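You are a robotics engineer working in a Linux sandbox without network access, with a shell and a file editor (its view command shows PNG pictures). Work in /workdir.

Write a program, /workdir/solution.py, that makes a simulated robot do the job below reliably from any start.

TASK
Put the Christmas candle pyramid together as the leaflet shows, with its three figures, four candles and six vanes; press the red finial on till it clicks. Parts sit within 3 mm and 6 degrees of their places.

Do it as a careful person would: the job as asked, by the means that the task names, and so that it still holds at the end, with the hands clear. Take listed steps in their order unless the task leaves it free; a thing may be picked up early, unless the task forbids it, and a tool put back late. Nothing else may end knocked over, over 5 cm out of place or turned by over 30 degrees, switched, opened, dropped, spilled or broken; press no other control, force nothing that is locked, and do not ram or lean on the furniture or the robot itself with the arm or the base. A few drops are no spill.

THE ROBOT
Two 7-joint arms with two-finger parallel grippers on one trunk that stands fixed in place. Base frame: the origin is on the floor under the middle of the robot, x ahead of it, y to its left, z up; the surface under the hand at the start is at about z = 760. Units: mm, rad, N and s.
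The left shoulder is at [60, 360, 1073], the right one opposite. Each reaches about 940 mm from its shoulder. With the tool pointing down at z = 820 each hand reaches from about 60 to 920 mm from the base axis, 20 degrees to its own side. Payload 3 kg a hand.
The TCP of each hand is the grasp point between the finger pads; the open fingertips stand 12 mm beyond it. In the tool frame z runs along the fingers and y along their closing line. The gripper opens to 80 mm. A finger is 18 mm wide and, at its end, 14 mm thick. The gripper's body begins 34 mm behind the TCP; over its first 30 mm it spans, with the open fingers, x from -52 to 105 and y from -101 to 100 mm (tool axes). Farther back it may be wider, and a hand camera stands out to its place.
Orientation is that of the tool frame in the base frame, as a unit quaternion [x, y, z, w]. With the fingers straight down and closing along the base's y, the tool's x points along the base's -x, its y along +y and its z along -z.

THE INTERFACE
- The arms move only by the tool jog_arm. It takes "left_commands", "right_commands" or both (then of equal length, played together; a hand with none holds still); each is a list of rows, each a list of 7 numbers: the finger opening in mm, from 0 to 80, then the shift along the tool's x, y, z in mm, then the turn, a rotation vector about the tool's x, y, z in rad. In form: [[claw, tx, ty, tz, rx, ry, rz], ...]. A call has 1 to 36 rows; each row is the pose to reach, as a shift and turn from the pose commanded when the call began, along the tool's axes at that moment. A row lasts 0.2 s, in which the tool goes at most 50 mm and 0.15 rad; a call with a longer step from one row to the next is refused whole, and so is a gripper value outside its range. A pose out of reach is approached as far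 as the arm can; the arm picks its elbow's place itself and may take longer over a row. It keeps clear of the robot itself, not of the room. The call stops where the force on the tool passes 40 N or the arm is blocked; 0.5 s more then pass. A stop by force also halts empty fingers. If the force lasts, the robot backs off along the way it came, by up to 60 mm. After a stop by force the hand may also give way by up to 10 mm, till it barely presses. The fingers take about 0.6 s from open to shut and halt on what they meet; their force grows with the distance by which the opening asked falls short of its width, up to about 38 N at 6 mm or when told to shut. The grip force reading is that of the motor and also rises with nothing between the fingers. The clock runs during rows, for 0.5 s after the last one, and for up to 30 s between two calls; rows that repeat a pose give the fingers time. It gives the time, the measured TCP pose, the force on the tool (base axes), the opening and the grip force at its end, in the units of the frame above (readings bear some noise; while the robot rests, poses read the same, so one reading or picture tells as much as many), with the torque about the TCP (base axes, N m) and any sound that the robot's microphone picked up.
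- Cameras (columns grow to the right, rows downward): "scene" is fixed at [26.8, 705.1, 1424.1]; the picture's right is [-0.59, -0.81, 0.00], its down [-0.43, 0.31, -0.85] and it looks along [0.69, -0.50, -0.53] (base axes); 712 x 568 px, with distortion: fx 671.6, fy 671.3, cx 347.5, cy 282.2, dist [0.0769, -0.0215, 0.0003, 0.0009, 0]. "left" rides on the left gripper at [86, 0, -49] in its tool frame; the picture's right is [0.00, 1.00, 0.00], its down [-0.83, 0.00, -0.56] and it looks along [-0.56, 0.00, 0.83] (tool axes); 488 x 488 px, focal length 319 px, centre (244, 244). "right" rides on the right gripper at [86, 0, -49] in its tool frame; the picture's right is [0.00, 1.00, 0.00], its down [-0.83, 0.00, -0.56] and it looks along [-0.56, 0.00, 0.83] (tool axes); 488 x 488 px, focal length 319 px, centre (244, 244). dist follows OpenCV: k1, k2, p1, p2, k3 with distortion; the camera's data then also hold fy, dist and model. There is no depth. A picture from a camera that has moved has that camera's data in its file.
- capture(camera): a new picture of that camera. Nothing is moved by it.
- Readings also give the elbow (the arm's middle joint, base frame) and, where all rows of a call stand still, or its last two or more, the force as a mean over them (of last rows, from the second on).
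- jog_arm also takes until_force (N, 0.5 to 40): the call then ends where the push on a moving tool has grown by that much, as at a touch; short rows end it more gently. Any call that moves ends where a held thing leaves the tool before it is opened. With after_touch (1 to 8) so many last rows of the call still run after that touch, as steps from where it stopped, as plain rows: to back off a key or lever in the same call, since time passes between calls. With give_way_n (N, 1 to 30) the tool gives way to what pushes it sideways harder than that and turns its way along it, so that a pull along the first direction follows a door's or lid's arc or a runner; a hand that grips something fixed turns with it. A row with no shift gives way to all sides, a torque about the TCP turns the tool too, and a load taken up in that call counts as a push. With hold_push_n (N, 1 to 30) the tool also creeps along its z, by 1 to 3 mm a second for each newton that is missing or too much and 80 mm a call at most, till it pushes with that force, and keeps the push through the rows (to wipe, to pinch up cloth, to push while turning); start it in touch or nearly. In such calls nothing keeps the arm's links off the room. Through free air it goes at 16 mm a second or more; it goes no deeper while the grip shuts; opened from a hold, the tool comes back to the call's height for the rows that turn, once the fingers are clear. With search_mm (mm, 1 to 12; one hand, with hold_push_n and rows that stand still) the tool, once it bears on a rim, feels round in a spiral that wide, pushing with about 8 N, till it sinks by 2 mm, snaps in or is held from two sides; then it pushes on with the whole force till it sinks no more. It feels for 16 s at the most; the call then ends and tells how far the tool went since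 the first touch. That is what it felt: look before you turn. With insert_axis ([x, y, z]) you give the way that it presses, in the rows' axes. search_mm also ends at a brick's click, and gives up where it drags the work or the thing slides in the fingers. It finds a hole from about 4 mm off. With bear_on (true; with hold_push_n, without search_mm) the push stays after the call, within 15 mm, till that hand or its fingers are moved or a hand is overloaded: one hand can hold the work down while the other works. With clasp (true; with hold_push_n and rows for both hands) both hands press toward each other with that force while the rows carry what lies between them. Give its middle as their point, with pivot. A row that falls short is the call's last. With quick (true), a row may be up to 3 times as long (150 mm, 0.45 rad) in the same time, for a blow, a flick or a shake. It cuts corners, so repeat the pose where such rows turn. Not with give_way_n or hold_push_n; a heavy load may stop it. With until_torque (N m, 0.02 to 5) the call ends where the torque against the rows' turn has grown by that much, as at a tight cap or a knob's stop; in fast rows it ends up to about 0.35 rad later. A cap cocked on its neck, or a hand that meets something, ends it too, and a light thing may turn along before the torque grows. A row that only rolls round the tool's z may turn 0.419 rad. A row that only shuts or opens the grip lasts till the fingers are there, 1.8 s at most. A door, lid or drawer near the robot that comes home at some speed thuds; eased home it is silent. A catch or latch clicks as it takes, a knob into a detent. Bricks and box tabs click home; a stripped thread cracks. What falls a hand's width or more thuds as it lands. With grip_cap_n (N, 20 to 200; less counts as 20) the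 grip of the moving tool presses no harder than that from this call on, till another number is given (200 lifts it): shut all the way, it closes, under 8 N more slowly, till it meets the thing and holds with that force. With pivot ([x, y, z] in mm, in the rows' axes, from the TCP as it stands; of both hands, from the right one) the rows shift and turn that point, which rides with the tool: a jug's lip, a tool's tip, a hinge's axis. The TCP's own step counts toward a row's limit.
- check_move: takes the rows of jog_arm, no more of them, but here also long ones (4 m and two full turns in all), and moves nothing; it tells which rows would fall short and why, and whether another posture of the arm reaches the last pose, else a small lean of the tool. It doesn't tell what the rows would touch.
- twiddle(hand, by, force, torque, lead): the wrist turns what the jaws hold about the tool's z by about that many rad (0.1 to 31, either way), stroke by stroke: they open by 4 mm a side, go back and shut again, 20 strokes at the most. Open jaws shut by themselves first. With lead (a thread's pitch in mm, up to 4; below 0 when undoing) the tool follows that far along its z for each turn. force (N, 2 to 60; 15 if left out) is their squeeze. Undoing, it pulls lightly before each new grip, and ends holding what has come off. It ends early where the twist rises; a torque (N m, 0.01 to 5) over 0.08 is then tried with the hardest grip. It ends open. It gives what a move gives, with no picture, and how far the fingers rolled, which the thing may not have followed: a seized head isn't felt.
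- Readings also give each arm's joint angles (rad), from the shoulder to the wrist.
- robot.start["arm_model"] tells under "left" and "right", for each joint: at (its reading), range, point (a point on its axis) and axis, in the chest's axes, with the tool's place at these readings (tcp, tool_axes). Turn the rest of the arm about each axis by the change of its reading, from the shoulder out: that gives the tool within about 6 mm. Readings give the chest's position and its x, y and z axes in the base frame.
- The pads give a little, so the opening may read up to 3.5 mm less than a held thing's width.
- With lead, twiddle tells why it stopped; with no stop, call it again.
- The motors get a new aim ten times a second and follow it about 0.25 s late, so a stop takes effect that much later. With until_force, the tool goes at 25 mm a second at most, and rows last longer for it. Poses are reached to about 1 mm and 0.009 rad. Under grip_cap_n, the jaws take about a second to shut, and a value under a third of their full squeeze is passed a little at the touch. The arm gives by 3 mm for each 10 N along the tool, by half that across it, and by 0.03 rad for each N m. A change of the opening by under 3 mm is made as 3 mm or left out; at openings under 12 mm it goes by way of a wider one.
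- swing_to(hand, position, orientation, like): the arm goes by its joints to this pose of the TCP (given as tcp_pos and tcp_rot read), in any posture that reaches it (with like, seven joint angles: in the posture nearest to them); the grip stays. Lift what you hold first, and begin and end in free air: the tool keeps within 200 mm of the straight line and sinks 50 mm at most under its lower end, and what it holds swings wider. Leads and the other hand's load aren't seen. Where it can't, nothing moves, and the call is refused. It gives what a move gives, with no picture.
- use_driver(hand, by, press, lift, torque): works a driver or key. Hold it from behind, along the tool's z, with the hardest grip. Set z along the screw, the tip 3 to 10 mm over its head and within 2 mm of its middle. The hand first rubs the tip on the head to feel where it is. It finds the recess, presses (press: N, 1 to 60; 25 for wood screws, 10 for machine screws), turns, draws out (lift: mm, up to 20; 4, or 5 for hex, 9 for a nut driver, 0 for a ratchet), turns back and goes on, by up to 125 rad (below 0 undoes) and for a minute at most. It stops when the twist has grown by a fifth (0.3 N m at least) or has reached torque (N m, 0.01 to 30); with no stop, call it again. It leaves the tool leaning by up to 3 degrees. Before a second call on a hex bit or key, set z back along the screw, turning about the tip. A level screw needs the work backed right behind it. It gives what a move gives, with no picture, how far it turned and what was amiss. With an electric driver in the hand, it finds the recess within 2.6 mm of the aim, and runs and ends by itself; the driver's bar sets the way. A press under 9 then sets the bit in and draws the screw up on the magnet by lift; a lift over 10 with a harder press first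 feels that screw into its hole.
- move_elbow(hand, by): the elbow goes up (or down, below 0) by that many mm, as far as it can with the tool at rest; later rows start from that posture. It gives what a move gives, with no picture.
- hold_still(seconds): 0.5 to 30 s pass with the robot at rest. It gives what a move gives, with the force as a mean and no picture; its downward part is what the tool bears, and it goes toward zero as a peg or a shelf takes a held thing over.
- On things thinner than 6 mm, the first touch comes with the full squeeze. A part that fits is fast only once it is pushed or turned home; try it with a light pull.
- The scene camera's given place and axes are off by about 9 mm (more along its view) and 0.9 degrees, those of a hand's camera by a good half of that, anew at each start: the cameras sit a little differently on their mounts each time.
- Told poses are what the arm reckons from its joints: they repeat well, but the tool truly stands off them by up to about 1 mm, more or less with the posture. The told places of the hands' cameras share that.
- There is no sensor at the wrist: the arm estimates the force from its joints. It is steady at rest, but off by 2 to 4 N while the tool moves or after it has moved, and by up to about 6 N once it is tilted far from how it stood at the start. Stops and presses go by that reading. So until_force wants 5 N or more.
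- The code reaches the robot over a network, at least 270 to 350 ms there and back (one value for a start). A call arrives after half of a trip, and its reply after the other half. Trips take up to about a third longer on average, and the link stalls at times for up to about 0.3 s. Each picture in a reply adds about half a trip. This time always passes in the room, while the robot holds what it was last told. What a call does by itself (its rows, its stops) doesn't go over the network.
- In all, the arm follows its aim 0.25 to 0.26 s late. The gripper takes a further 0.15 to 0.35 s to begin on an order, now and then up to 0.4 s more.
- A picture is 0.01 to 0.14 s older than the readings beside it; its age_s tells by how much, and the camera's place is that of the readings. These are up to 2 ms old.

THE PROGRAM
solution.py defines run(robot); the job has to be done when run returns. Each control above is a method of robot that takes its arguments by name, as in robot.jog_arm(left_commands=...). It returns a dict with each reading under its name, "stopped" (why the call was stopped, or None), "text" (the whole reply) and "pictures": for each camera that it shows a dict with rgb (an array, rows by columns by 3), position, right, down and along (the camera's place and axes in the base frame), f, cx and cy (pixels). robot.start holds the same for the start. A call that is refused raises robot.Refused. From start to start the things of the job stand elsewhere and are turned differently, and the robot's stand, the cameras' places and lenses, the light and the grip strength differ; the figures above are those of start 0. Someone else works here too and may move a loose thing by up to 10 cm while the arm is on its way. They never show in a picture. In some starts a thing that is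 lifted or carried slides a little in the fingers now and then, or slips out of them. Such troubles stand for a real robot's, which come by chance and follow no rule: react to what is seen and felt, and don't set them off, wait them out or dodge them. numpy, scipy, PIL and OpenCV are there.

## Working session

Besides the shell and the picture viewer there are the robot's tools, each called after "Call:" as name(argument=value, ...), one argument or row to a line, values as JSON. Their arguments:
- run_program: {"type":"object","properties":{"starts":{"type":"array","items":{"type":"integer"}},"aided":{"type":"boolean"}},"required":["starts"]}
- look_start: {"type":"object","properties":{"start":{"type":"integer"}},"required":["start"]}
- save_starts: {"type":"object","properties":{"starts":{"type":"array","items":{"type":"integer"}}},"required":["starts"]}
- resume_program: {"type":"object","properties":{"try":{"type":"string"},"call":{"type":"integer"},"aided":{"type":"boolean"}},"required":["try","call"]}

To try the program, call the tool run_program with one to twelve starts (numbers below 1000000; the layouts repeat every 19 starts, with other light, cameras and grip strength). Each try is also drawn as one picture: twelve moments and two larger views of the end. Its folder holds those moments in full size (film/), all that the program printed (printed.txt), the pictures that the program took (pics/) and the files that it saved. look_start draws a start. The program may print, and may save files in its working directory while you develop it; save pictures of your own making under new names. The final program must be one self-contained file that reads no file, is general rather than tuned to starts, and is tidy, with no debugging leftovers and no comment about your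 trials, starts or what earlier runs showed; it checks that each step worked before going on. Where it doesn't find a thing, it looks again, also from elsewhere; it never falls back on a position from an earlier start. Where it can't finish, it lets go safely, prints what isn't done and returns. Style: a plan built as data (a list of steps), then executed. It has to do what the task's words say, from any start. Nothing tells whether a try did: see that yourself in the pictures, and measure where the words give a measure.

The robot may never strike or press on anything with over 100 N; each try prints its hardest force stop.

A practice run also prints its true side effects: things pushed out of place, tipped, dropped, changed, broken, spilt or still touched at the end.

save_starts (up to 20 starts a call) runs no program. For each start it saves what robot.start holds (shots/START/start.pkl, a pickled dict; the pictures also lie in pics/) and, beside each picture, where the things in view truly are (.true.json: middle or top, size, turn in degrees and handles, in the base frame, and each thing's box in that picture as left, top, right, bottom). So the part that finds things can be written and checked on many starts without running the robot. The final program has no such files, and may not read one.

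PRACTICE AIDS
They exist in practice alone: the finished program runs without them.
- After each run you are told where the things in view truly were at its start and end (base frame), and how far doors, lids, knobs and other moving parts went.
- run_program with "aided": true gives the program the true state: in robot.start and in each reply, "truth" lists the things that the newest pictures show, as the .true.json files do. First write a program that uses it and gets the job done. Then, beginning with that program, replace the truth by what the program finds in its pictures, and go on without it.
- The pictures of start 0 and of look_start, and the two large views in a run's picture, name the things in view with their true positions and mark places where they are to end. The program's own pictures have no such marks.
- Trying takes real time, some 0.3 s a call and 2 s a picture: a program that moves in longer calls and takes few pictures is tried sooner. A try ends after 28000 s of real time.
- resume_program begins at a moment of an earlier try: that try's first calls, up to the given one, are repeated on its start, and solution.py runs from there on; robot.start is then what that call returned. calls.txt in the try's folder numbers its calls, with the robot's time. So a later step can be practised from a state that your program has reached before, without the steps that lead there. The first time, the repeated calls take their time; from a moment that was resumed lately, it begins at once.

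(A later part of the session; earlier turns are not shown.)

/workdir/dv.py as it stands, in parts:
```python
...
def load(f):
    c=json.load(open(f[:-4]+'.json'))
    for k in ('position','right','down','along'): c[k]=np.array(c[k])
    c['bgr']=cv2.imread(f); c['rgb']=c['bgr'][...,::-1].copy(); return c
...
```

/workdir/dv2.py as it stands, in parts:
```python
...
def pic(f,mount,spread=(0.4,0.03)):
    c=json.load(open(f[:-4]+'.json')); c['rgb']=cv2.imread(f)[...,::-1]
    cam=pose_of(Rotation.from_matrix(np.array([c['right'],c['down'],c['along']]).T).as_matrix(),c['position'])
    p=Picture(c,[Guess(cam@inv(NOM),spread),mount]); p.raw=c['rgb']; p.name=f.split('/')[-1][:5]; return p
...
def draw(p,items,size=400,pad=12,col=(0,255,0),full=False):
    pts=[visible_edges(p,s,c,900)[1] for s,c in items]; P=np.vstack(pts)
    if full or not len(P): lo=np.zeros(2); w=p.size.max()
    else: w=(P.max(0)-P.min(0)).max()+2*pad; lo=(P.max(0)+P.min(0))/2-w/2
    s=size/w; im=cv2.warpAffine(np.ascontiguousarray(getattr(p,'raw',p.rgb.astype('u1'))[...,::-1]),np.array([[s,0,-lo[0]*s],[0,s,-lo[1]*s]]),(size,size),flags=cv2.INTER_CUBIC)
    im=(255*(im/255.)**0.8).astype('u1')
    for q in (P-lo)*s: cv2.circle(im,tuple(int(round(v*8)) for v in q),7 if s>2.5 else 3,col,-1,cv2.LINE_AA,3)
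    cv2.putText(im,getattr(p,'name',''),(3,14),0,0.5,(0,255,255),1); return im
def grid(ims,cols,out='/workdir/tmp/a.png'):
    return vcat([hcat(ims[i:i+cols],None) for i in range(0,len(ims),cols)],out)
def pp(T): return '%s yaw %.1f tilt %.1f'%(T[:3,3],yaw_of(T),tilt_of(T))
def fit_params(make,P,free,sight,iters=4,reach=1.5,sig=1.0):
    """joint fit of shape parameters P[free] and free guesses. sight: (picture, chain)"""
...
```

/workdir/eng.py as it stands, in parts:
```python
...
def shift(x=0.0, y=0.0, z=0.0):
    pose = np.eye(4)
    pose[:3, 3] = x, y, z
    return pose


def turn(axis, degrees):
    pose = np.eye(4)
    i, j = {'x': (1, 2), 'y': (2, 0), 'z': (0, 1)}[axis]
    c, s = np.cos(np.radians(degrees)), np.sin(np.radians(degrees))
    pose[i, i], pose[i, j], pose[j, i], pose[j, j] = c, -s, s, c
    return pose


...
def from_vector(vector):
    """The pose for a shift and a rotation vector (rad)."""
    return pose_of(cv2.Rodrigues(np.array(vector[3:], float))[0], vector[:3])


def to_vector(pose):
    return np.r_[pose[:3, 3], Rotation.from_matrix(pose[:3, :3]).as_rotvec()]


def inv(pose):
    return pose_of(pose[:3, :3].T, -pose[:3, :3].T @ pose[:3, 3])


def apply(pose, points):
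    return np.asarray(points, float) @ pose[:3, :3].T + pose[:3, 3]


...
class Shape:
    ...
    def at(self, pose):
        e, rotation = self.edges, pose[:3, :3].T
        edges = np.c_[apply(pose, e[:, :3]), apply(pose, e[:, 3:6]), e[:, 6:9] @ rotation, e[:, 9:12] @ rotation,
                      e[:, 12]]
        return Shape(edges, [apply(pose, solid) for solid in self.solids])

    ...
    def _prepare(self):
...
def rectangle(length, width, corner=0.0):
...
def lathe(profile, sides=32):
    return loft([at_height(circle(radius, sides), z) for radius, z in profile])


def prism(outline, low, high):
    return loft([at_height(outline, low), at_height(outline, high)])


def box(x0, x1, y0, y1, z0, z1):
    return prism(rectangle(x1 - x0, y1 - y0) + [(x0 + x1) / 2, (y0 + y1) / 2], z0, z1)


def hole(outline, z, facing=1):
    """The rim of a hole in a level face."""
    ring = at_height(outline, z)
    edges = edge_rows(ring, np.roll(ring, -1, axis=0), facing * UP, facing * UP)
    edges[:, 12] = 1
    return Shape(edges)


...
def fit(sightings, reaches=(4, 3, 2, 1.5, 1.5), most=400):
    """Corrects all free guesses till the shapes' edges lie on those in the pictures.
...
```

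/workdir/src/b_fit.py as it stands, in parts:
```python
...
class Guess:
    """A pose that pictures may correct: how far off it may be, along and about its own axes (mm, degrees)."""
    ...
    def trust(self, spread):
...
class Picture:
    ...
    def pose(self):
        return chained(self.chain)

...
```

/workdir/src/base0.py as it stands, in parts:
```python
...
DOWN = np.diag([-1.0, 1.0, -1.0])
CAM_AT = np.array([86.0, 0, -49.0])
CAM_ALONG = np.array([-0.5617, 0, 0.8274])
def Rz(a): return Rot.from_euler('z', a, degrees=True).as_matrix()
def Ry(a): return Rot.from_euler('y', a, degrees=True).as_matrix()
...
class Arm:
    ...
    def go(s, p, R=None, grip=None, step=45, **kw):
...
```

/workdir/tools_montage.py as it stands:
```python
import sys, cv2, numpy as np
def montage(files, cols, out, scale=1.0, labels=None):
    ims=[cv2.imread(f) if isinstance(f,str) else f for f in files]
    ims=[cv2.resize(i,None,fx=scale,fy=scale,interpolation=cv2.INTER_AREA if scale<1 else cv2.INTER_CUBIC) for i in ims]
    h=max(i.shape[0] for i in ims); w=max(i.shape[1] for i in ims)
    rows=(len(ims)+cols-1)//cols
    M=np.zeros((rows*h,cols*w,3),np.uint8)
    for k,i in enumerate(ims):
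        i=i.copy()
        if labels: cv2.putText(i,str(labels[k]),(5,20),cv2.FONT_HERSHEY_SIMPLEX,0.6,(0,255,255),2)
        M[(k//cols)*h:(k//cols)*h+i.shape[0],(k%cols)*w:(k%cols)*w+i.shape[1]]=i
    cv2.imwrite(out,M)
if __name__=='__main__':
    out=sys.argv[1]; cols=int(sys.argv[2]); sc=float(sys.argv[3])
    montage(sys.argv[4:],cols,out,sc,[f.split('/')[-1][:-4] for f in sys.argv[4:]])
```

View /workdir/tmp/a.png

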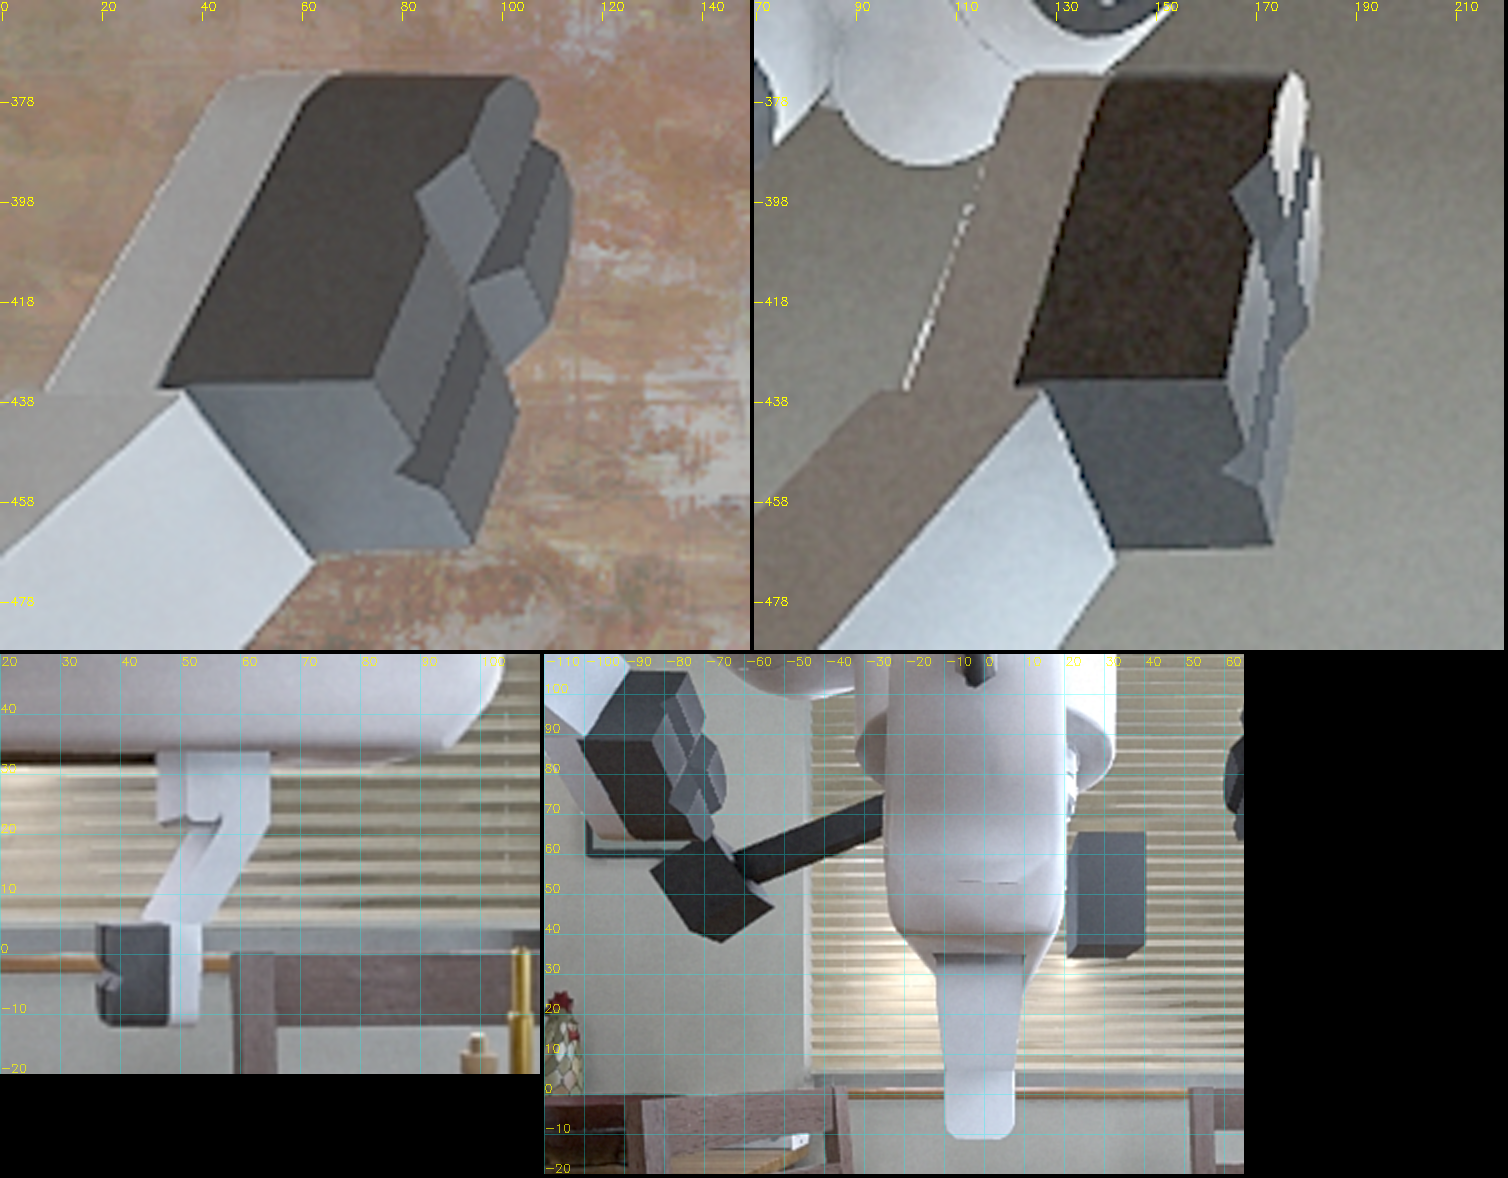

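```bash
cd /workdir; cat > m2.py <<'E'
from dv2 import *
m=pickle.load(open('tmp/m0.pkl','rb')); ml,mr=Guess(m[0],(1,.1)),Guess(m[1],(1,.1))
Lp={int(f[-12:-9]):pic(f,ml) for f in sorted(glob.glob('runs/007_start0/pics/*_left.png'))}
Rp={int(f[-13:-10]):pic(f,mr) for f in sorted(glob.glob('runs/007_start0/pics/*_right.png'))}
def pad(P):
    o=rectangle(2*P['pw'],2*(P['z1']-P['z0']),P['r'])[:14]+[0,P['z0']]; o=np.vstack([o,[-P['pw'],P['z0']],[P['pw'],P['z0']]])
    s=prism(o,-P['y1'],-P['y0'])
    s.edges=s.edges[np.minimum(s.edges[:,2],s.edges[:,5])<-3]
    s=s+hole(o[[15,0]],-P['y2']).at(shift(0.01))+hole(o[[13,14]],-P['y2']).at(shift(-0.01))
    s.edges[-4:-2,6:12]=[1,0,0,1,0,0]; s.edges[-2:,6:12]=[-1,0,0,-1,0,0]; s.edges=s.edges[list(range(len(s.edges)-4))+[-4,-2]]
    return s.at(turn('x',90))
P=dict(pw=8.7,z0=-5.2,z1=11.8,r=3.5,y0=0,y1=9,y2=14)
s=[]
def fingers(g): return [Guess(turn('z',a)@shift(0,g/2,0),(1e-3,.1,1e-3,1e-3,1e-3,1e-3)) for a in (0,180)]
F=fingers(80)
for p in list(Lp.values())[::3]+list(Rp.values())[::3]: s+=[(p,[p.chain[0],f]) for f in F]
for n,g in zip((45,48,52,55,59),(80,60,40,20,12)):
    p=pic(f'runs/008_start0/pics/{n:03d}_left.png',ml); s+=[(p,[p.chain[0],f]) for f in fingers(g)]
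fit([(p,pad(P),c) for p,c in s],(5,4,3,2)); S=fit_params(pad,P,[k for k in P if k!='y0'],s)
for g,m0 in zip((ml,mr),m): print(to_vector(inv(m0)@g.pose)*[1,1,1,1e3,1e3,1e3])
ims=[draw(s[0][0],[(S,s[0][1])]),draw(s[21][0],[(S,s[21][1])])]
ml.pose,mr.pose=m; ml.trust(None); mr.trust(None)
fing=box(-11,11,39,62,-40,13)+box(-11,11,-62,-39,-40,13)
for p in list(Lp.values())+list(Rp.values()): p.covers=[(fing,p.chain[:1])]
def blade(P):
    xs=[P['bl']/2,P['x1'],P['x2'],P['x3'],P['x4'],P['x5']]; ws=[P['w0'],P['w1'],P['w2'],P['w3'],P['w4'],P['w5']]
    return np.array([(x,-w) for x,w in zip(xs,ws)]+[(x,w) for x,w in zip(xs,ws)][::-1])
def vane(P):
    return (box(-P['bl']/2,P['bl']/2,-P['bw']/2,P['bw']/2,0,P['bh'])+box(P['tx']-P['tl']/2,P['tx']+P['tl']/2,-P['tw']/2,P['tw']/2,-P['th'],0)
      +prism(blade(P),-P['bt']/2,P['bt']/2).at(shift(0,0,P['bz'])@turn('x',P['an'])))
P=dict(tx=0,bl=18.4,bw=12,bh=19,tl=12,tw=6,th=14,bt=2,bz=12.3,an=30,w0=5.4,x1=62,w1=18.4,x2=68,w2=18.2,x3=73,w3=14.8,x4=77.2,w4=9.5,x5=80.1,w5=3)
def best(shape,pics,T,n=25,sp=(4,12)):
    rng=np.random.default_rng(0); out=[]
    for k in range(n):
        g=Guess(T@from_vector(rng.normal(size=6)*np.r_[[sp[0]]*3,[np.radians(sp[1])]*3]*(k>0)/2),(10,20)); 
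        for p in pics: p.chain[0].spread=None
        out.append((fit([(p,shape,[g]) for p in pics],(12,12,8,8,6,4,3,2,1.5),150)[0].mean(),k,g))
    for p in pics: p.chain[0].trust((.4,.03))
    print('best',sorted([round(o[0],2) for o in out])[::-1][:6]); return max(out)[2]
pa=[Rp[k] for k in (128,131,133,135,138,140)]; pb=[Rp[k] for k in (124,126,142,145,147,150)]
W=best(vane(P),pa,shift(846,-262,776)@turn('z',-22)@turn('y',-10)@turn('x',75))
W2=best(vane(P),pb,shift(760,-338,766)@turn('z',-40)@turn('y',-5)@turn('x',75),40,(10,20))
V=[Guess(shift(779.5-1.5*k,-51-51.3*k,785)@turn('z',-1.7)@turn('y',2.5),(2,2,1,1,1,2)) for k in range(4)]
rack=box(-14,14,-290,30,-15,0).at(shift(778,-52,785)@turn('z',-2))
for k in (109,112,114,116,119,128,131): Rp[k].covers+=[(rack,[Guess(np.eye(4))])]+[(vane(P),[v]) for v in V]
s=[(Rp[k],[v]) for k in (109,112,114,116,119,128) for v in V]+[(p,[W]) for p in pa]+[(p,[W2]) for p in pb]
S=fit_params(vane,P,[k for k in P if k not in('x1','x2','x3','w4','w5')],s,6,1.5)
for v in [V[0],W,W2]: print(pp(v.pose),v.pose[2,:3],apply(v.pose,S._prepare().corners)[:,2].min())
ims+=[draw(Rp[138],[(S,[W])]),draw(Rp[142],[(S,[W2])])]
def fin(P): return lathe([(P['r0'],0),(P['r1'],P['z1']),(P['r2'],P['z2']),(P['r3'],P['z3'])],24)
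P=dict(r0=10,r1=11,z1=20,r2=4.5,z2=28,r3=.8,z3=36); pf=[Rp[k] for k in (124,128,135,138,140,142,147)]
G=best(fin(P),pf,shift(864,-352,781)@turn('z',105)@turn('y',90)); S=fit_params(fin,P,[k for k in P if k!='z2'],[(p,[G]) for p in pf],6,2); print(pp(G.pose)); ims.append(draw(Rp[138],[(S,[G])]))
def spruce(P): return lathe([(P['b'],0),(P['b'],P['bh'])],24)+lathe([(2.5,P['bh']),(2.5,P['z0'])],8)+lathe([(P['r0'],P['z0']),(P['r1'],P['z1']),(P['r2'],P['z1']),(P['r3'],P['z3']),(P['r4'],P['z3']),(P['r5'],66)],24)
P=dict(b=13,bh=8,z0=13,r0=13.7,z1=31,r1=10,r2=11.5,z3=46,r3=7,r4=8.5,r5=1); G=Guess(shift(571,406,760),(1,1,.05,.01,.01,1)); G2=Guess(shift(711,443,770),(1,1,.05,.01,.01,1))
s=[(Lp[k],[G]) for k in (50,52,55)]+[(Lp[k],[G2]) for k in (43,45,47,50)]; S=fit_params(spruce,P,list(P),s,6,2); ims.append(draw(Lp[52],[(S,[G])]))
def cand(P): return lathe([(P['r'],0),(P['r'],P['z1']),(P['r2'],P['z2'])],24)
P=dict(r=7,z1=68,r2=1.7,z2=75); rack=box(833,863,270,580,770,784); C=[Guess(shift(848,293+44*k,770),(1,1,.05,1,1,1)) for k in range(4)]
for p in Lp.values(): p.covers+=[(rack,[Guess(np.eye(4))])]
S=fit_params(cand,P,list(P),[(Lp[k],[c]) for k in (59,62,67,69) for c in C],4,2); print([pp(c.pose) for c in C])
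def pil(P):
    h=[(P['p'],11),(10,11),(10,P['z1']),(P['r1'],P['z2']),(P['r2'],P['z3']),(P['r2'],P['z4']),(P['r3'],P['z5'])]
    return lathe([(P['p'],0)]+h+[(P['rm'],76)]+[(r,152-z) for r,z in h[::-1]]+[(P['p'],150.8),(3.8,152)],24)
P=dict(p=5,z1=21,r1=6.7,z2=26,r2=7.7,z3=38,z4=60,r3=7,z5=72,rm=9); C=[Guess(shift(848,469+88*k,773),(1,1,.5,1,1,1)) for k in range(2)]
S=fit_params(pil,P,list(P),[(Lp[k],[c]) for k in (59,62,67,69,71,74) for c in C],5,2); print([pp(c.pose) for c in C]); ims.append(draw(Lp[71],[(S,[c]) for c in C]))
def spi(P): return lathe([(P['r'],0),(P['r'],P['z1']),(P['r2'],P['z1']),(P['r2'],P['z2']-1),(P['r2']-1,P['z2'])],24)
P=dict(r=6,z1=172,r2=4,z2=208); G=Guess(shift(848,513,770),(1,1,.05,1,1,1)); S=fit_params(spi,P,list(P),[(Lp[k],[G]) for k in (67,69,71,74)],5,2); print(pp(G.pose)); ims.append(draw(Lp[74],[(S,[G])]))
grid(ims,4)
E
time python3 m2.py | sed 's/| shares.*//' | grep -v '^ 0\.'
```

```text
pw=8.86(0.03) z0=-5.08(0.50) z1=11.99(0.51) r=3.87(0.21) y1=9.20(0.08) y2=14.14(0.09) 
[ 0.18  0.5  -0.27 -2.13 -0.6   0.86]
[-0.63  0.07  0.64  1.56  2.72  1.82]
best [np.float64(0.14), np.float64(0.13), np.float64(0.13), np.float64(0.13), np.float64(0.12), np.float64(0.12)]
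best [np.float64(0.19), np.float64(0.17), np.float64(0.17), np.float64(0.17), np.float64(0.17), np.float64(0.16)]
tx=-0.37(0.11) bl=18.62(0.03) bw=11.85(0.03) bh=17.87(0.07) tl=11.96(0.19) tw=6.44(0.20) th=14.40(0.17) bt=1.82(0.03) bz=11.44(0.08) an=29.45(0.12) w0=5.48(0.02) w1=18.42(0.02) w2=18.19(0.06) w3=14.58(0.11) x4=77.06(0.11) x5=80.05(0.10) 
[779.24 -51.22 785.59] yaw -1.7 tilt 2.8 [-0.04  0.02  1.  ] 770.8923336145536
[ 851.46 -260.83  774.3 ] yaw -23.8 tilt 70.2 [0.12 0.93 0.34] 765.649507124092
[ 769.   -343.37  766.65] yaw -43.6 tilt 55.5 [-0.17  0.81  0.57] 743.7981704907007
best [np.float64(0.32), np.float64(0.32), np.float64(0.32), np.float64(0.32), np.float64(0.32), np.float64(0.32)]
r0=9.44(0.05) r1=9.42(0.05) z1=20.13(0.16) r2=4.48(0.08) r3=0.98(0.07) z3=35.99(0.15) 
[ 868.9  -351.82  779.49] yaw -155.8 tilt 90.2
b=12.98(0.04) bh=7.95(0.06) z0=12.92(0.08) r0=14.10(0.04) z1=28.97(0.08) r1=9.66(0.10) r2=12.06(0.04) z3=44.06(0.08) r3=6.95(0.08) r4=9.07(0.03) r5=0.70(0.06) 
r=6.90(0.02) z1=68.16(0.25) r2=1.97(0.08) z2=75.07(0.23) 
['[848.1 293.8 770. ] yaw -0.1 tilt 0.1', '[848.41 337.56 769.98] yaw 0.0 tilt 0.3', '[848.6  381.4  769.98] yaw 0.2 tilt 0.3', '[848.55 425.34 770.04] yaw -0.1 tilt 0.0']
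p=5.02(0.03) z1=22.07(0.11) r1=6.57(0.05) z2=27.02(0.05) r2=7.76(0.02) z3=36.13(0.44) z4=65.50(0.50) r3=7.00(0.05) z5=71.80(0.16) rm=9.03(0.05) 
['[848.78 469.6  773.14] yaw -0.1 tilt 0.1', '[848.76 557.69 773.3 ] yaw -0.2 tilt 0.1']
r=5.93(0.03) z1=172.20(0.22) r2=3.91(0.04) z2=207.87(0.28) 
[848.88 513.76 770.  ] yaw 0.1 tilt 0.4
real	0m14.489s
user	0m20.306s
sys	0m0.361s
```

View /workdir/tmp/a.png

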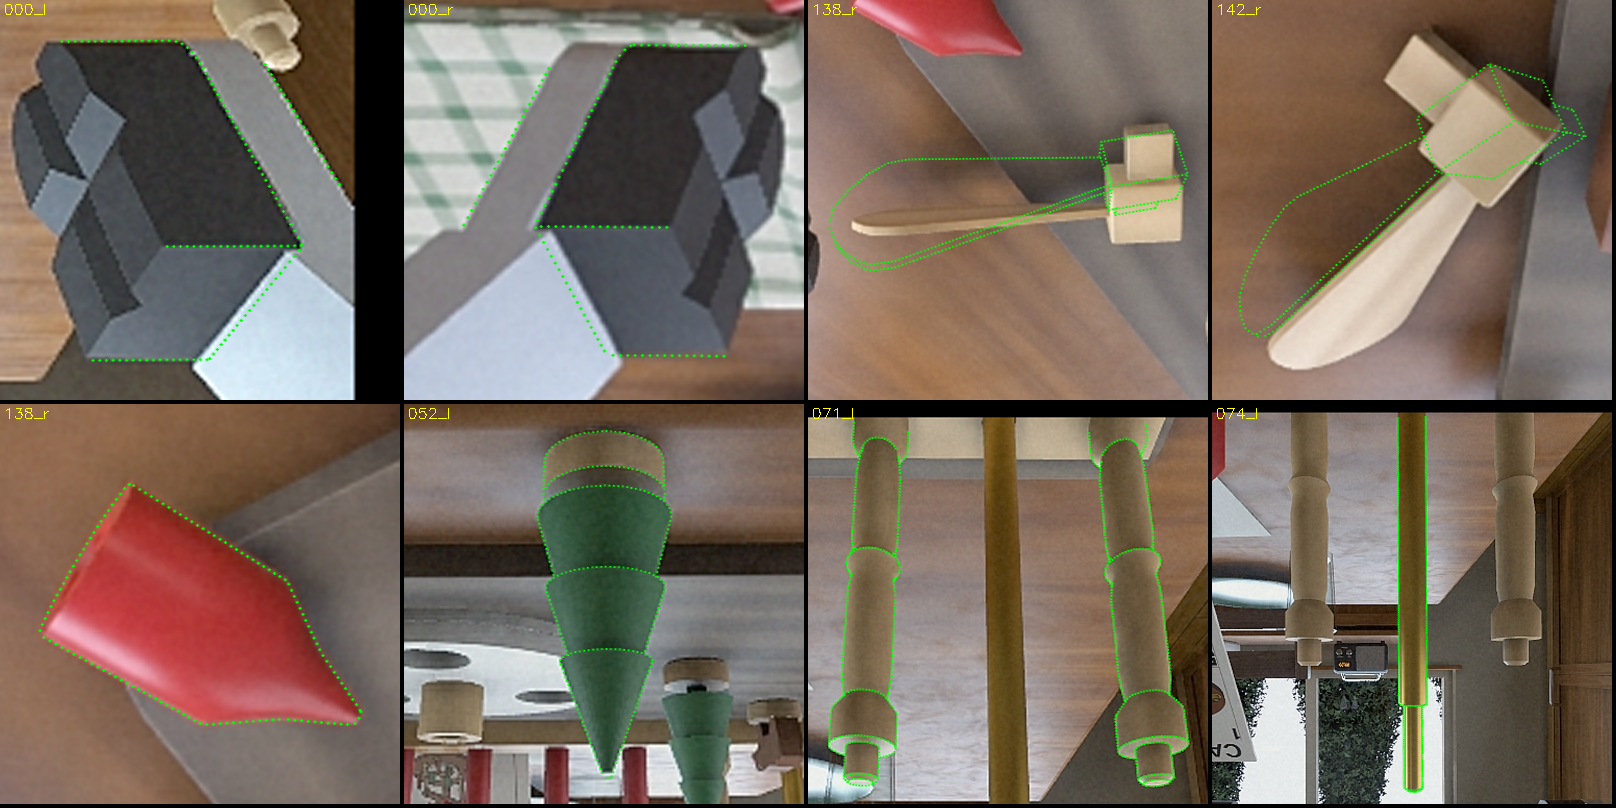

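```bash
cd /workdir; sed -i "s/turn('y',-10)@turn('x',75)/turn('y',-8)@turn('x',-90)/; s/turn('y',-5)@turn('x',75)/turn('y',-8)@turn('x',-90)/" m2.py; python3 m2.py | sed 's/| shares.*//' | grep -v '^ 0\.' | sed -n 4,9p
cat > src/e1.py <<'E'
def run(robot):
    L, Rr = Arm(robot, 'left'), Arm(robot, 'right')
    tr = {t['name']: t for t in robot.start['truth']}
    B = np.array(tr['pyramid base']['centre'], float)
    def cam(A, c, pitch, yaw):
        R = Rz(yaw) @ Ry(-pitch) @ DOWN
        A.go(np.asarray(c, float) - R @ CAM_AT, R); robot.capture(camera=A.side)
    Rr.go([520, -420, 1100], DOWN)
    cam(L, [540, 120, 1200], -8, 0)
    def views(A, t, vs):
        for d, pitch, yaw in vs:
            R = Rz(yaw) @ Ry(-pitch) @ DOWN
            cam(A, np.asarray(t, float) - d * (R @ CAM_ALONG), pitch, yaw)
    views(L, B, [(200, 5, 20), (300, 0, -25), (250, 10, -65)])
    for x, y in ((590, 150), (690, 260), (690, 400), (580, 400)):
        cam(L, [x, B[1] + y, 1075], -14, 0)
    b = np.array(tr['little bear']['centre'], float)
    if b[0] < 610:
        views(L, b, [(130, -20, 0), (120, 0, -60), (120, 0, -120), (120, 25, -100), (120, 25, -50), (120, 25, 0), (120, 20, 45)])
    L.go([*L.p[:2], 1100]); L.go([520, 420, 1100], DOWN)
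    views(Rr, B, [(200, 15, -10), (300, 8, 25), (250, 15, 65)])
    for x, y in ((590, -130), (710, -220), (710, -400), (590, -340), (620, -520)):
        cam(Rr, [x, B[1] + y, 1050], -10, 0)
E
cat src/base0.py src/kin.py src/e1.py > solution.py
```

```text
best [np.float64(0.52), np.float64(0.52), np.float64(0.52), np.float64(0.52), np.float64(0.52), np.float64(0.52)]
best [np.float64(0.15), np.float64(0.15), np.float64(0.15), np.float64(0.15), np.float64(0.14), np.float64(0.14)]
tx=-1.52(0.04) bl=18.50(0.03) bw=11.83(0.03) bh=18.15(0.07) tl=11.69(0.05) tw=5.79(0.09) th=14.70(0.10) bt=1.90(0.02) bz=11.61(0.07) an=29.63(0.12) w0=5.47(0.02) w1=18.42(0.02) w2=18.15(0.06) w3=14.43(0.10) x4=76.93(0.10) x5=79.92(0.09) 
[779.15 -51.44 785.53] yaw -1.7 tilt 2.7 [-0.04  0.02  1.  ] 770.5959481235782
[ 848.25 -265.75  775.36] yaw -25.5 tilt 75.4 [-0.   -0.97  0.25] 764.3351051637371
[ 763.73 -349.18  765.4 ] yaw -14.3 tilt 85.8 [ 0.23 -0.97  0.07] 757.5039847719464
```

Call:
run_program(
  starts=[2,5,6,11,13,15],
  aided=true,
)

```text
start 2: the program ran to its end; ended at 67 s after 49 calls; force stops 0; side effects: none; picture: runs/009_start2/film.png
truly, at the start (base frame, mm): pyramid base middle [770.0, 120.0, 776.0], turned -90.0 degrees; pyramid turntable middle [700.0, 350.0, 785.0], turned -90.0 degrees; pyramid spindle middle [848.0, 513.0, 874.0], turned -90.0 degrees; little bear middle [600.0, 351.0, 776.0], turned 56.0 degrees; little spruce middle [660.0, 540.0, 803.0], turned -90.0 degrees; little spruce middle [758.0, 533.0, 803.0], turned 12.0 degrees; turned pillar middle [848.0, 557.0, 849.0], turned -90.0 degrees; turned pillar middle [848.0, 469.0, 849.0], turned -90.0 degrees; cross beam middle [645.0, -240.0, 776.0], turned -90.0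 degrees; pyramid candle middle [848.0, 425.0, 807.0], turned -90.0 degrees; pyramid candle middle [848.0, 381.0, 807.0], turned -90.0 degrees; pyramid candle middle [848.0, 337.0, 807.0], turned -90.0 degrees; pyramid candle middle [848.0, 293.0, 807.0], turned -90.0 degrees; rotor hub middle [675.0, -75.0, 783.0], turned -90.0 degrees; rotor vane middle [844.0, -48.0, 779.0], turned 39.0 degrees; rotor vane middle [585.0, 58.0, 772.0], turned 86.0 degrees
truly, at the end (base frame, mm): pyramid base middle [770.0, 120.0, 776.0], turned -90.0 degrees; pyramid turntable middle [700.0, 350.0, 785.0], turned -90.0 degrees; pyramid spindle middle [848.0, 513.0, 874.0], turned -90.0 degrees; little bear middle [600.0, 351.0, 776.0], turned 56.0 degrees; little spruce middle [660.0, 540.0, 803.0], turned -90.0 degrees; little spruce middle [758.0, 533.0, 803.0], turned 12.0 degrees; turned pillar middle [848.0, 557.0, 849.0], turned -90.0 degrees; turned pillar middle [848.0, 469.0, 849.0], turned -90.0 degrees; cross beam middle [645.0, -240.0, 776.0], turned -90.0 degrees; pyramid candle middle [848.0, 425.0, 807.0], turned -90.0 degrees; pyramid candle middle [848.0, 381.0, 807.0], turned -90.0 degrees; pyramid candle middle [848.0, 337.0, 807.0], turned -90.0 degrees; pyramid candle middle [848.0, 293.0, 807.0], turned -90.0 degrees; rotor vane middle [585.0, 58.0, 772.0], turned 86.0 degrees; rotor vane middle [809.0, -160.0, 789.0], turned 0.0 degrees; rotor vane middle [809.0, -211.0, 789.0], turned 0.0 degrees
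right go [ 786.2 -100.   986.8] -> [769.9 -87.9 986.3] rot err 0.3 None F [-0.7, -0.6, -0.9] [] dt 1.7

start 5: the program ran to its end; ended at 70 s after 49 calls; force stops 1, the hardest at 40 N; side effects: none; picture: runs/009_start5/film.png
truly, at the start (base frame, mm): pyramid base middle [770.0, 120.0, 776.0], turned -90.0 degrees; pyramid turntable middle [700.0, 350.0, 785.0], turned -90.0 degrees; pyramid spindle middle [848.0, 513.0, 874.0], turned -90.0 degrees; little bear middle [568.0, 331.0, 776.0], turned -140.0 degrees; little spruce middle [598.0, 393.0, 793.0], turned -169.0 degrees; little spruce middle [707.0, 526.0, 803.0], turned 47.0 degrees; turned pillar middle [848.0, 557.0, 849.0], turned -90.0 degrees; turned pillar middle [848.0, 469.0, 849.0], turned -90.0 degrees; cross beam middle [633.0, -350.0, 776.0], turned 69.0 degrees; pyramid candle middle [848.0, 425.0, 807.0], turned -90.0 degrees; pyramid candle middle [848.0, 381.0, 807.0], turned -90.0 degrees; pyramid candle middle [848.0, 337.0, 807.0], turned -90.0 degrees; pyramid candle middle [848.0, 293.0, 807.0], turned -90.0 degrees; rotor hub middle [691.0, -110.0, 783.0], turned 62.0 degrees; rotor vane middle [583.0, -132.0, 772.0], turned 79.0 degrees; rotor vane middle [835.0, -67.0, 780.0], turned 99.0 degrees
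truly, at the end (base frame, mm): pyramid base middle [770.0, 120.0, 776.0], turned -90.0 degrees; pyramid turntable middle [701.0, 350.0, 785.0], turned -90.0 degrees; pyramid spindle middle [849.0, 513.0, 874.0], turned -90.0 degrees; little bear middle [563.0, 326.0, 776.0], turned -126.0 degrees; little spruce middle [588.0, 340.0, 771.0], turned 43.0 degrees; little spruce middle [708.0, 525.0, 803.0], turned 47.0 degrees; turned pillar middle [848.0, 557.0, 849.0], turned -90.0 degrees; turned pillar middle [849.0, 469.0, 849.0], turned -90.0 degrees; cross beam middle [633.0, -350.0, 776.0], turned 69.0 degrees; pyramid candle middle [849.0, 425.0, 807.0], turned -90.0 degrees; pyramid candle middle [849.0, 381.0, 807.0], turned -90.0 degrees; pyramid candle middle [849.0, 337.0, 807.0], turned -90.0 degrees; pyramid candle middle [849.0, 293.0, 807.0], turned -90.0 degrees; rotor hub middle [691.0, -110.0, 783.0], turned 62.0 degrees; rotor vane middle [583.0, -132.0, 772.0], turned 79.0 degrees; rotor vane middle [809.0, -159.0, 789.0], turned 0.0 degrees
left go [600.2 331.  826.6] -> [603.7 341.4 836.6] rot err 0.9 stopped in row 6 (left hand): the force on the tool passed its limit at 40 N (the readings are from after the stop); the commanded pose is now the measured one F [-0.1, 0.2, 2.2] [] dt 2.7
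left go [ 568.5  331.8 1100. ] -> [568.1 331.7 880.7] rot err 0.7 None F [1.0, -1.2, -1.8] [] dt 1.6
left go [ 520  420 1100] -> [563.7 336.6 889.5] rot err 46.8 None F [-0.7, -1.4, -0.3] [] dt 0.9
right go [ 786.2 -100.   986.8] -> [769.1 -87.9 985.6] rot err 0.3 None F [-0.4, 0.8, 0.6] [] dt 2.1

start 6: the program ran to its end; ended at 51 s after 35 calls; force stops 0; side effects: none; picture: runs/009_start6/film.png
truly, at the start (base frame, mm): pyramid base middle [770.0, 20.0, 776.0], turned -90.0 degrees; pyramid turntable middle [700.0, 250.0, 785.0], turned -90.0 degrees; pyramid spindle middle [848.0, 413.0, 874.0], turned -90.0 degrees; little bear middle [749.0, 348.0, 786.0], turned 102.0 degrees; little spruce middle [568.0, 233.0, 793.0], turned -107.0 degrees; little spruce middle [553.0, 334.0, 771.0], turned -121.0 degrees; turned pillar middle [848.0, 457.0, 849.0], turned -90.0 degrees; turned pillar middle [848.0, 369.0, 849.0], turned -90.0 degrees; cross beam middle [610.0, -355.0, 776.0], turned -73.0 degrees; pyramid candle middle [848.0, 325.0, 807.0], turned -90.0 degrees; pyramid candle middle [848.0, 281.0, 807.0], turned -90.0 degrees; pyramid candle middle [848.0, 237.0, 807.0], turned -90.0 degrees; pyramid candle middle [848.0, 193.0, 807.0], turned -90.0 degrees; rotor hub middle [606.0, -157.0, 783.0], turned -176.0 degrees; rotor vane middle [797.0, -157.0, 789.0], turned 1.0 degrees; rotor vane middle [798.0, -208.0, 789.0], turned 1.0 degrees
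truly, at the end (base frame, mm): pyramid base middle [770.0, 20.0, 776.0], turned -90.0 degrees; pyramid turntable middle [700.0, 250.0, 785.0], turned -90.0 degrees; pyramid spindle middle [848.0, 413.0, 874.0], turned -90.0 degrees; little bear middle [749.0, 348.0, 786.0], turned 102.0 degrees; little spruce middle [568.0, 233.0, 793.0], turned -107.0 degrees; little spruce middle [553.0, 334.0, 771.0], turned -121.0 degrees; turned pillar middle [848.0, 457.0, 849.0], turned -90.0 degrees; turned pillar middle [848.0, 369.0, 849.0], turned -90.0 degrees; cross beam middle [610.0, -355.0, 776.0], turned -73.0 degrees; pyramid candle middle [848.0, 325.0, 807.0], turned -90.0 degrees; pyramid candle middle [848.0, 281.0, 807.0], turned -90.0 degrees; pyramid candle middle [848.0, 237.0, 807.0], turned -90.0 degrees; pyramid candle middle [848.0, 193.0, 807.0], turned -90.0 degrees; rotor vane middle [799.0, -259.0, 789.0], turned 1.0 degrees; rotor vane middle [799.0, -310.0, 789.0], turned 1.0 degrees; rotor vane middle [860.0, -433.0, 769.0], turned 27.0 degrees

start 11: the program ran to its end; ended at 50 s after 35 calls; force stops 0; side effects: none; picture: runs/009_start11/film.png
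truly, at the start (base frame, mm): pyramid base middle [770.0, 20.0, 776.0], turned -90.0 degrees; pyramid turntable middle [700.0, 250.0, 785.0], turned -90.0 degrees; pyramid spindle middle [848.0, 413.0, 874.0], turned -90.0 degrees; little bear middle [716.0, 373.0, 786.0], turned 30.0 degrees; little spruce middle [790.0, 424.0, 803.0], turned 74.0 degrees; little spruce middle [601.0, 150.0, 793.0], turned 79.0 degrees; turned pillar middle [848.0, 457.0, 849.0], turned -90.0 degrees; turned pillar middle [848.0, 369.0, 849.0], turned -90.0 degrees; cross beam middle [655.0, -434.0, 776.0], turned -121.0 degrees; pyramid candle middle [848.0, 325.0, 807.0], turned -90.0 degrees; pyramid candle middle [848.0, 281.0, 807.0], turned -90.0 degrees; pyramid candle middle [848.0, 237.0, 807.0], turned -90.0 degrees; pyramid candle middle [848.0, 193.0, 807.0], turned -90.0 degrees; rotor hub middle [680.0, -274.0, 783.0], turned 77.0 degrees; rotor vane middle [587.0, -64.0, 772.0], turned -129.0 degrees; rotor vane middle [826.0, -160.0, 783.0], turned -55.0 degrees
truly, at the end (base frame, mm): pyramid base middle [770.0, 20.0, 776.0], turned -90.0 degrees; pyramid turntable middle [700.0, 250.0, 785.0], turned -90.0 degrees; pyramid spindle middle [848.0, 413.0, 874.0], turned -90.0 degrees; little bear middle [716.0, 373.0, 786.0], turned 30.0 degrees; little spruce middle [790.0, 424.0, 803.0], turned 74.0 degrees; little spruce middle [601.0, 150.0, 793.0], turned 79.0 degrees; turned pillar middle [848.0, 457.0, 849.0], turned -90.0 degrees; turned pillar middle [848.0, 369.0, 849.0], turned -90.0 degrees; cross beam middle [655.0, -434.0, 776.0], turned -121.0 degrees; pyramid candle middle [848.0, 325.0, 807.0], turned -90.0 degrees; pyramid candle middle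 [848.0, 281.0, 807.0], turned -90.0 degrees; pyramid candle middle [848.0, 237.0, 807.0], turned -90.0 degrees; pyramid candle middle [848.0, 193.0, 807.0], turned -90.0 degrees; rotor hub middle [680.0, -274.0, 783.0], turned 77.0 degrees; rotor vane middle [794.0, -263.0, 789.0], turned 5.0 degrees; rotor vane middle [799.0, -313.0, 789.0], turned 5.0 degrees

start 13: the program ran to its end; ended at 50 s after 35 calls; force stops 0; side effects: none; picture: runs/009_start13/film.png
truly, at the start (base frame, mm): pyramid base middle [770.0, 20.0, 776.0], turned -90.0 degrees; pyramid turntable middle [700.0, 250.0, 785.0], turned -90.0 degrees; pyramid spindle middle [848.0, 413.0, 874.0], turned -90.0 degrees; little bear middle [785.0, 395.0, 786.0], turned 81.0 degrees; little spruce middle [592.0, 272.0, 793.0], turned -82.0 degrees; little spruce middle [672.0, 420.0, 803.0], turned -165.0 degrees; turned pillar middle [848.0, 457.0, 849.0], turned -90.0 degrees; turned pillar middle [848.0, 369.0, 849.0], turned -90.0 degrees; cross beam middle [643.0, -440.0, 776.0], turned -138.0 degrees; pyramid candle middle [848.0, 325.0, 807.0], turned -90.0 degrees; pyramid candle middle [848.0, 281.0, 807.0], turned -90.0 degrees; pyramid candle middle [848.0, 237.0, 807.0], turned -90.0 degrees; pyramid candle middle [848.0, 193.0, 807.0], turned -90.0 degrees; rotor hub middle [594.0, -21.0, 773.0], turned -6.0 degrees; rotor vane middle [644.0, -201.0, 780.0], turned 31.0 degrees; rotor vane middle [783.0, -182.0, 780.0], turned -113.0 degrees
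truly, at the end (base frame, mm): pyramid base middle [770.0, 20.0, 776.0], turned -90.0 degrees; pyramid turntable middle [700.0, 250.0, 785.0], turned -90.0 degrees; pyramid spindle middle [848.0, 413.0, 874.0], turned -90.0 degrees; little bear middle [785.0, 395.0, 786.0], turned 81.0 degrees; little spruce middle [592.0, 272.0, 793.0], turned -82.0 degrees; little spruce middle [672.0, 420.0, 803.0], turned -165.0 degrees; turned pillar middle [848.0, 457.0, 849.0], turned -90.0 degrees; turned pillar middle [848.0, 369.0, 849.0], turned -90.0 degrees; cross beam middle [643.0, -440.0, 776.0], turned -138.0 degrees; pyramid candle middle [848.0, 325.0, 807.0], turned -90.0 degrees; pyramid candle middle [848.0, 281.0, 807.0], turned -90.0 degrees; pyramid candle middle [848.0, 237.0, 807.0], turned -90.0 degrees; pyramid candle middle [848.0, 193.0, 807.0], turned -90.0 degrees; rotor hub middle [594.0, -21.0, 773.0], turned -6.0 degrees; rotor vane middle [644.0, -201.0, 780.0], turned 31.0 degrees; rotor vane middle [795.0, -252.0, 789.0], turned 3.0 degrees

start 15: the program ran to its end; ended at 54 s after 35 calls; force stops 0; side effects: none; picture: runs/009_start15/film.png
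truly, at the start (base frame, mm): pyramid base middle [770.0, 120.0, 776.0], turned -90.0 degrees; pyramid turntable middle [700.0, 350.0, 785.0], turned -90.0 degrees; pyramid spindle middle [848.0, 513.0, 874.0], turned -90.0 degrees; little bear middle [800.0, 422.0, 786.0], turned 73.0 degrees; little spruce middle [738.0, 464.0, 803.0], turned 67.0 degrees; little spruce middle [573.0, 403.0, 793.0], turned 47.0 degrees; turned pillar middle [848.0, 557.0, 849.0], turned -90.0 degrees; turned pillar middle [848.0, 469.0, 849.0], turned -90.0 degrees; cross beam middle [612.0, -222.0, 775.0], turned -110.0 degrees; pyramid candle middle [848.0, 425.0, 807.0], turned -90.0 degrees; pyramid candle middle [848.0, 381.0, 807.0], turned -90.0 degrees; pyramid candle middle [848.0, 337.0, 807.0], turned -90.0 degrees; pyramid candle middle [848.0, 293.0, 807.0], turned -90.0 degrees; rotor hub middle [674.0, -68.0, 783.0], turned -89.0 degrees; rotor vane middle [716.0, -178.0, 780.0], turned -118.0 degrees; rotor vane middle [809.0, -100.0, 789.0], turned 1.0 degrees
truly, at the end (base frame, mm): pyramid turntable middle [700.0, 350.0, 785.0], turned -90.0 degrees; pyramid spindle middle [848.0, 513.0, 874.0], turned -90.0 degrees; little bear middle [800.0, 422.0, 786.0], turned 73.0 degrees; little spruce middle [738.0, 464.0, 803.0], turned 67.0 degrees; little spruce middle [573.0, 403.0, 793.0], turned 47.0 degrees; turned pillar middle [848.0, 557.0, 849.0], turned -90.0 degrees; turned pillar middle [848.0, 469.0, 849.0], turned -90.0 degrees; cross beam middle [612.0, -222.0, 775.0], turned -110.0 degrees; pyramid candle middle [848.0, 425.0, 807.0], turned -90.0 degrees; pyramid candle middle [848.0, 381.0, 807.0], turned -90.0 degrees; pyramid candle middle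 [848.0, 337.0, 807.0], turned -90.0 degrees; pyramid candle middle [848.0, 293.0, 807.0], turned -90.0 degrees; rotor vane middle [716.0, -178.0, 780.0], turned -118.0 degrees; rotor vane middle [809.0, -100.0, 789.0], turned 1.0 degrees; rotor vane middle [809.0, -151.0, 789.0], turned 1.0 degrees; rotor vane middle [810.0, -202.0, 789.0], turned 1.0 degrees
right go [ 786.2 -100.   986.8] -> [769.5 -88.1 986.4] rot err 0.3 None F [-0.4, 0.0, -1.6] [] dt 1.9
```

```bash
cd /workdir
python3 -c "
from tools_montage import *
import glob
f=sorted(glob.glob('runs/009_start2/pics/*_left.png'))[9:]
print(f)
ims=[cv2.resize(cv2.imread(x)[164:324,164:324][::-1,::-1],None,fx=2,fy=2,interpolation=cv2.INTER_CUBIC) for x in f]
import glob
f=sorted(glob.glob('runs/006_start0/pics/*_left.png'))[1:]
from dv import *
bl, br, tl = np.array([925, 362, 762.]), np.array([940, -62, 762.]), np.array([1063, 366, 1029.])
for k,(x,y) in ((8,(233,102)),(9,(219,104)),(10,(208,96))):
    ims.append(cv2.resize(cv2.imread(f[k])[y-32:y+32,x-32:x+32],None,fx=5,fy=5,interpolation=cv2.INTER_CUBIC))
ims=[(255*(i/255.)**0.65).astype('u1') for i in ims]
montage(ims,5,'tmp/a.png')
g=[sorted(glob.glob(f'runs/009_start{s}/pics/*_{h}.png'))[k] for s in (5,11,13) for h,k in (('left',5),('left',7),('right',4),('right',5),('right',6))]
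montage([cv2.imread(x)[:400] for x in g],5,'tmp/b.png',0.78)
"
```

```text
['runs/009_start2/pics/023_left.png', 'runs/009_start2/pics/025_left.png', 'runs/009_start2/pics/028_left.png', 'runs/009_start2/pics/030_left.png', 'runs/009_start2/pics/032_left.png', 'runs/009_start2/pics/035_left.png', 'runs/009_start2/pics/038_left.png']
```

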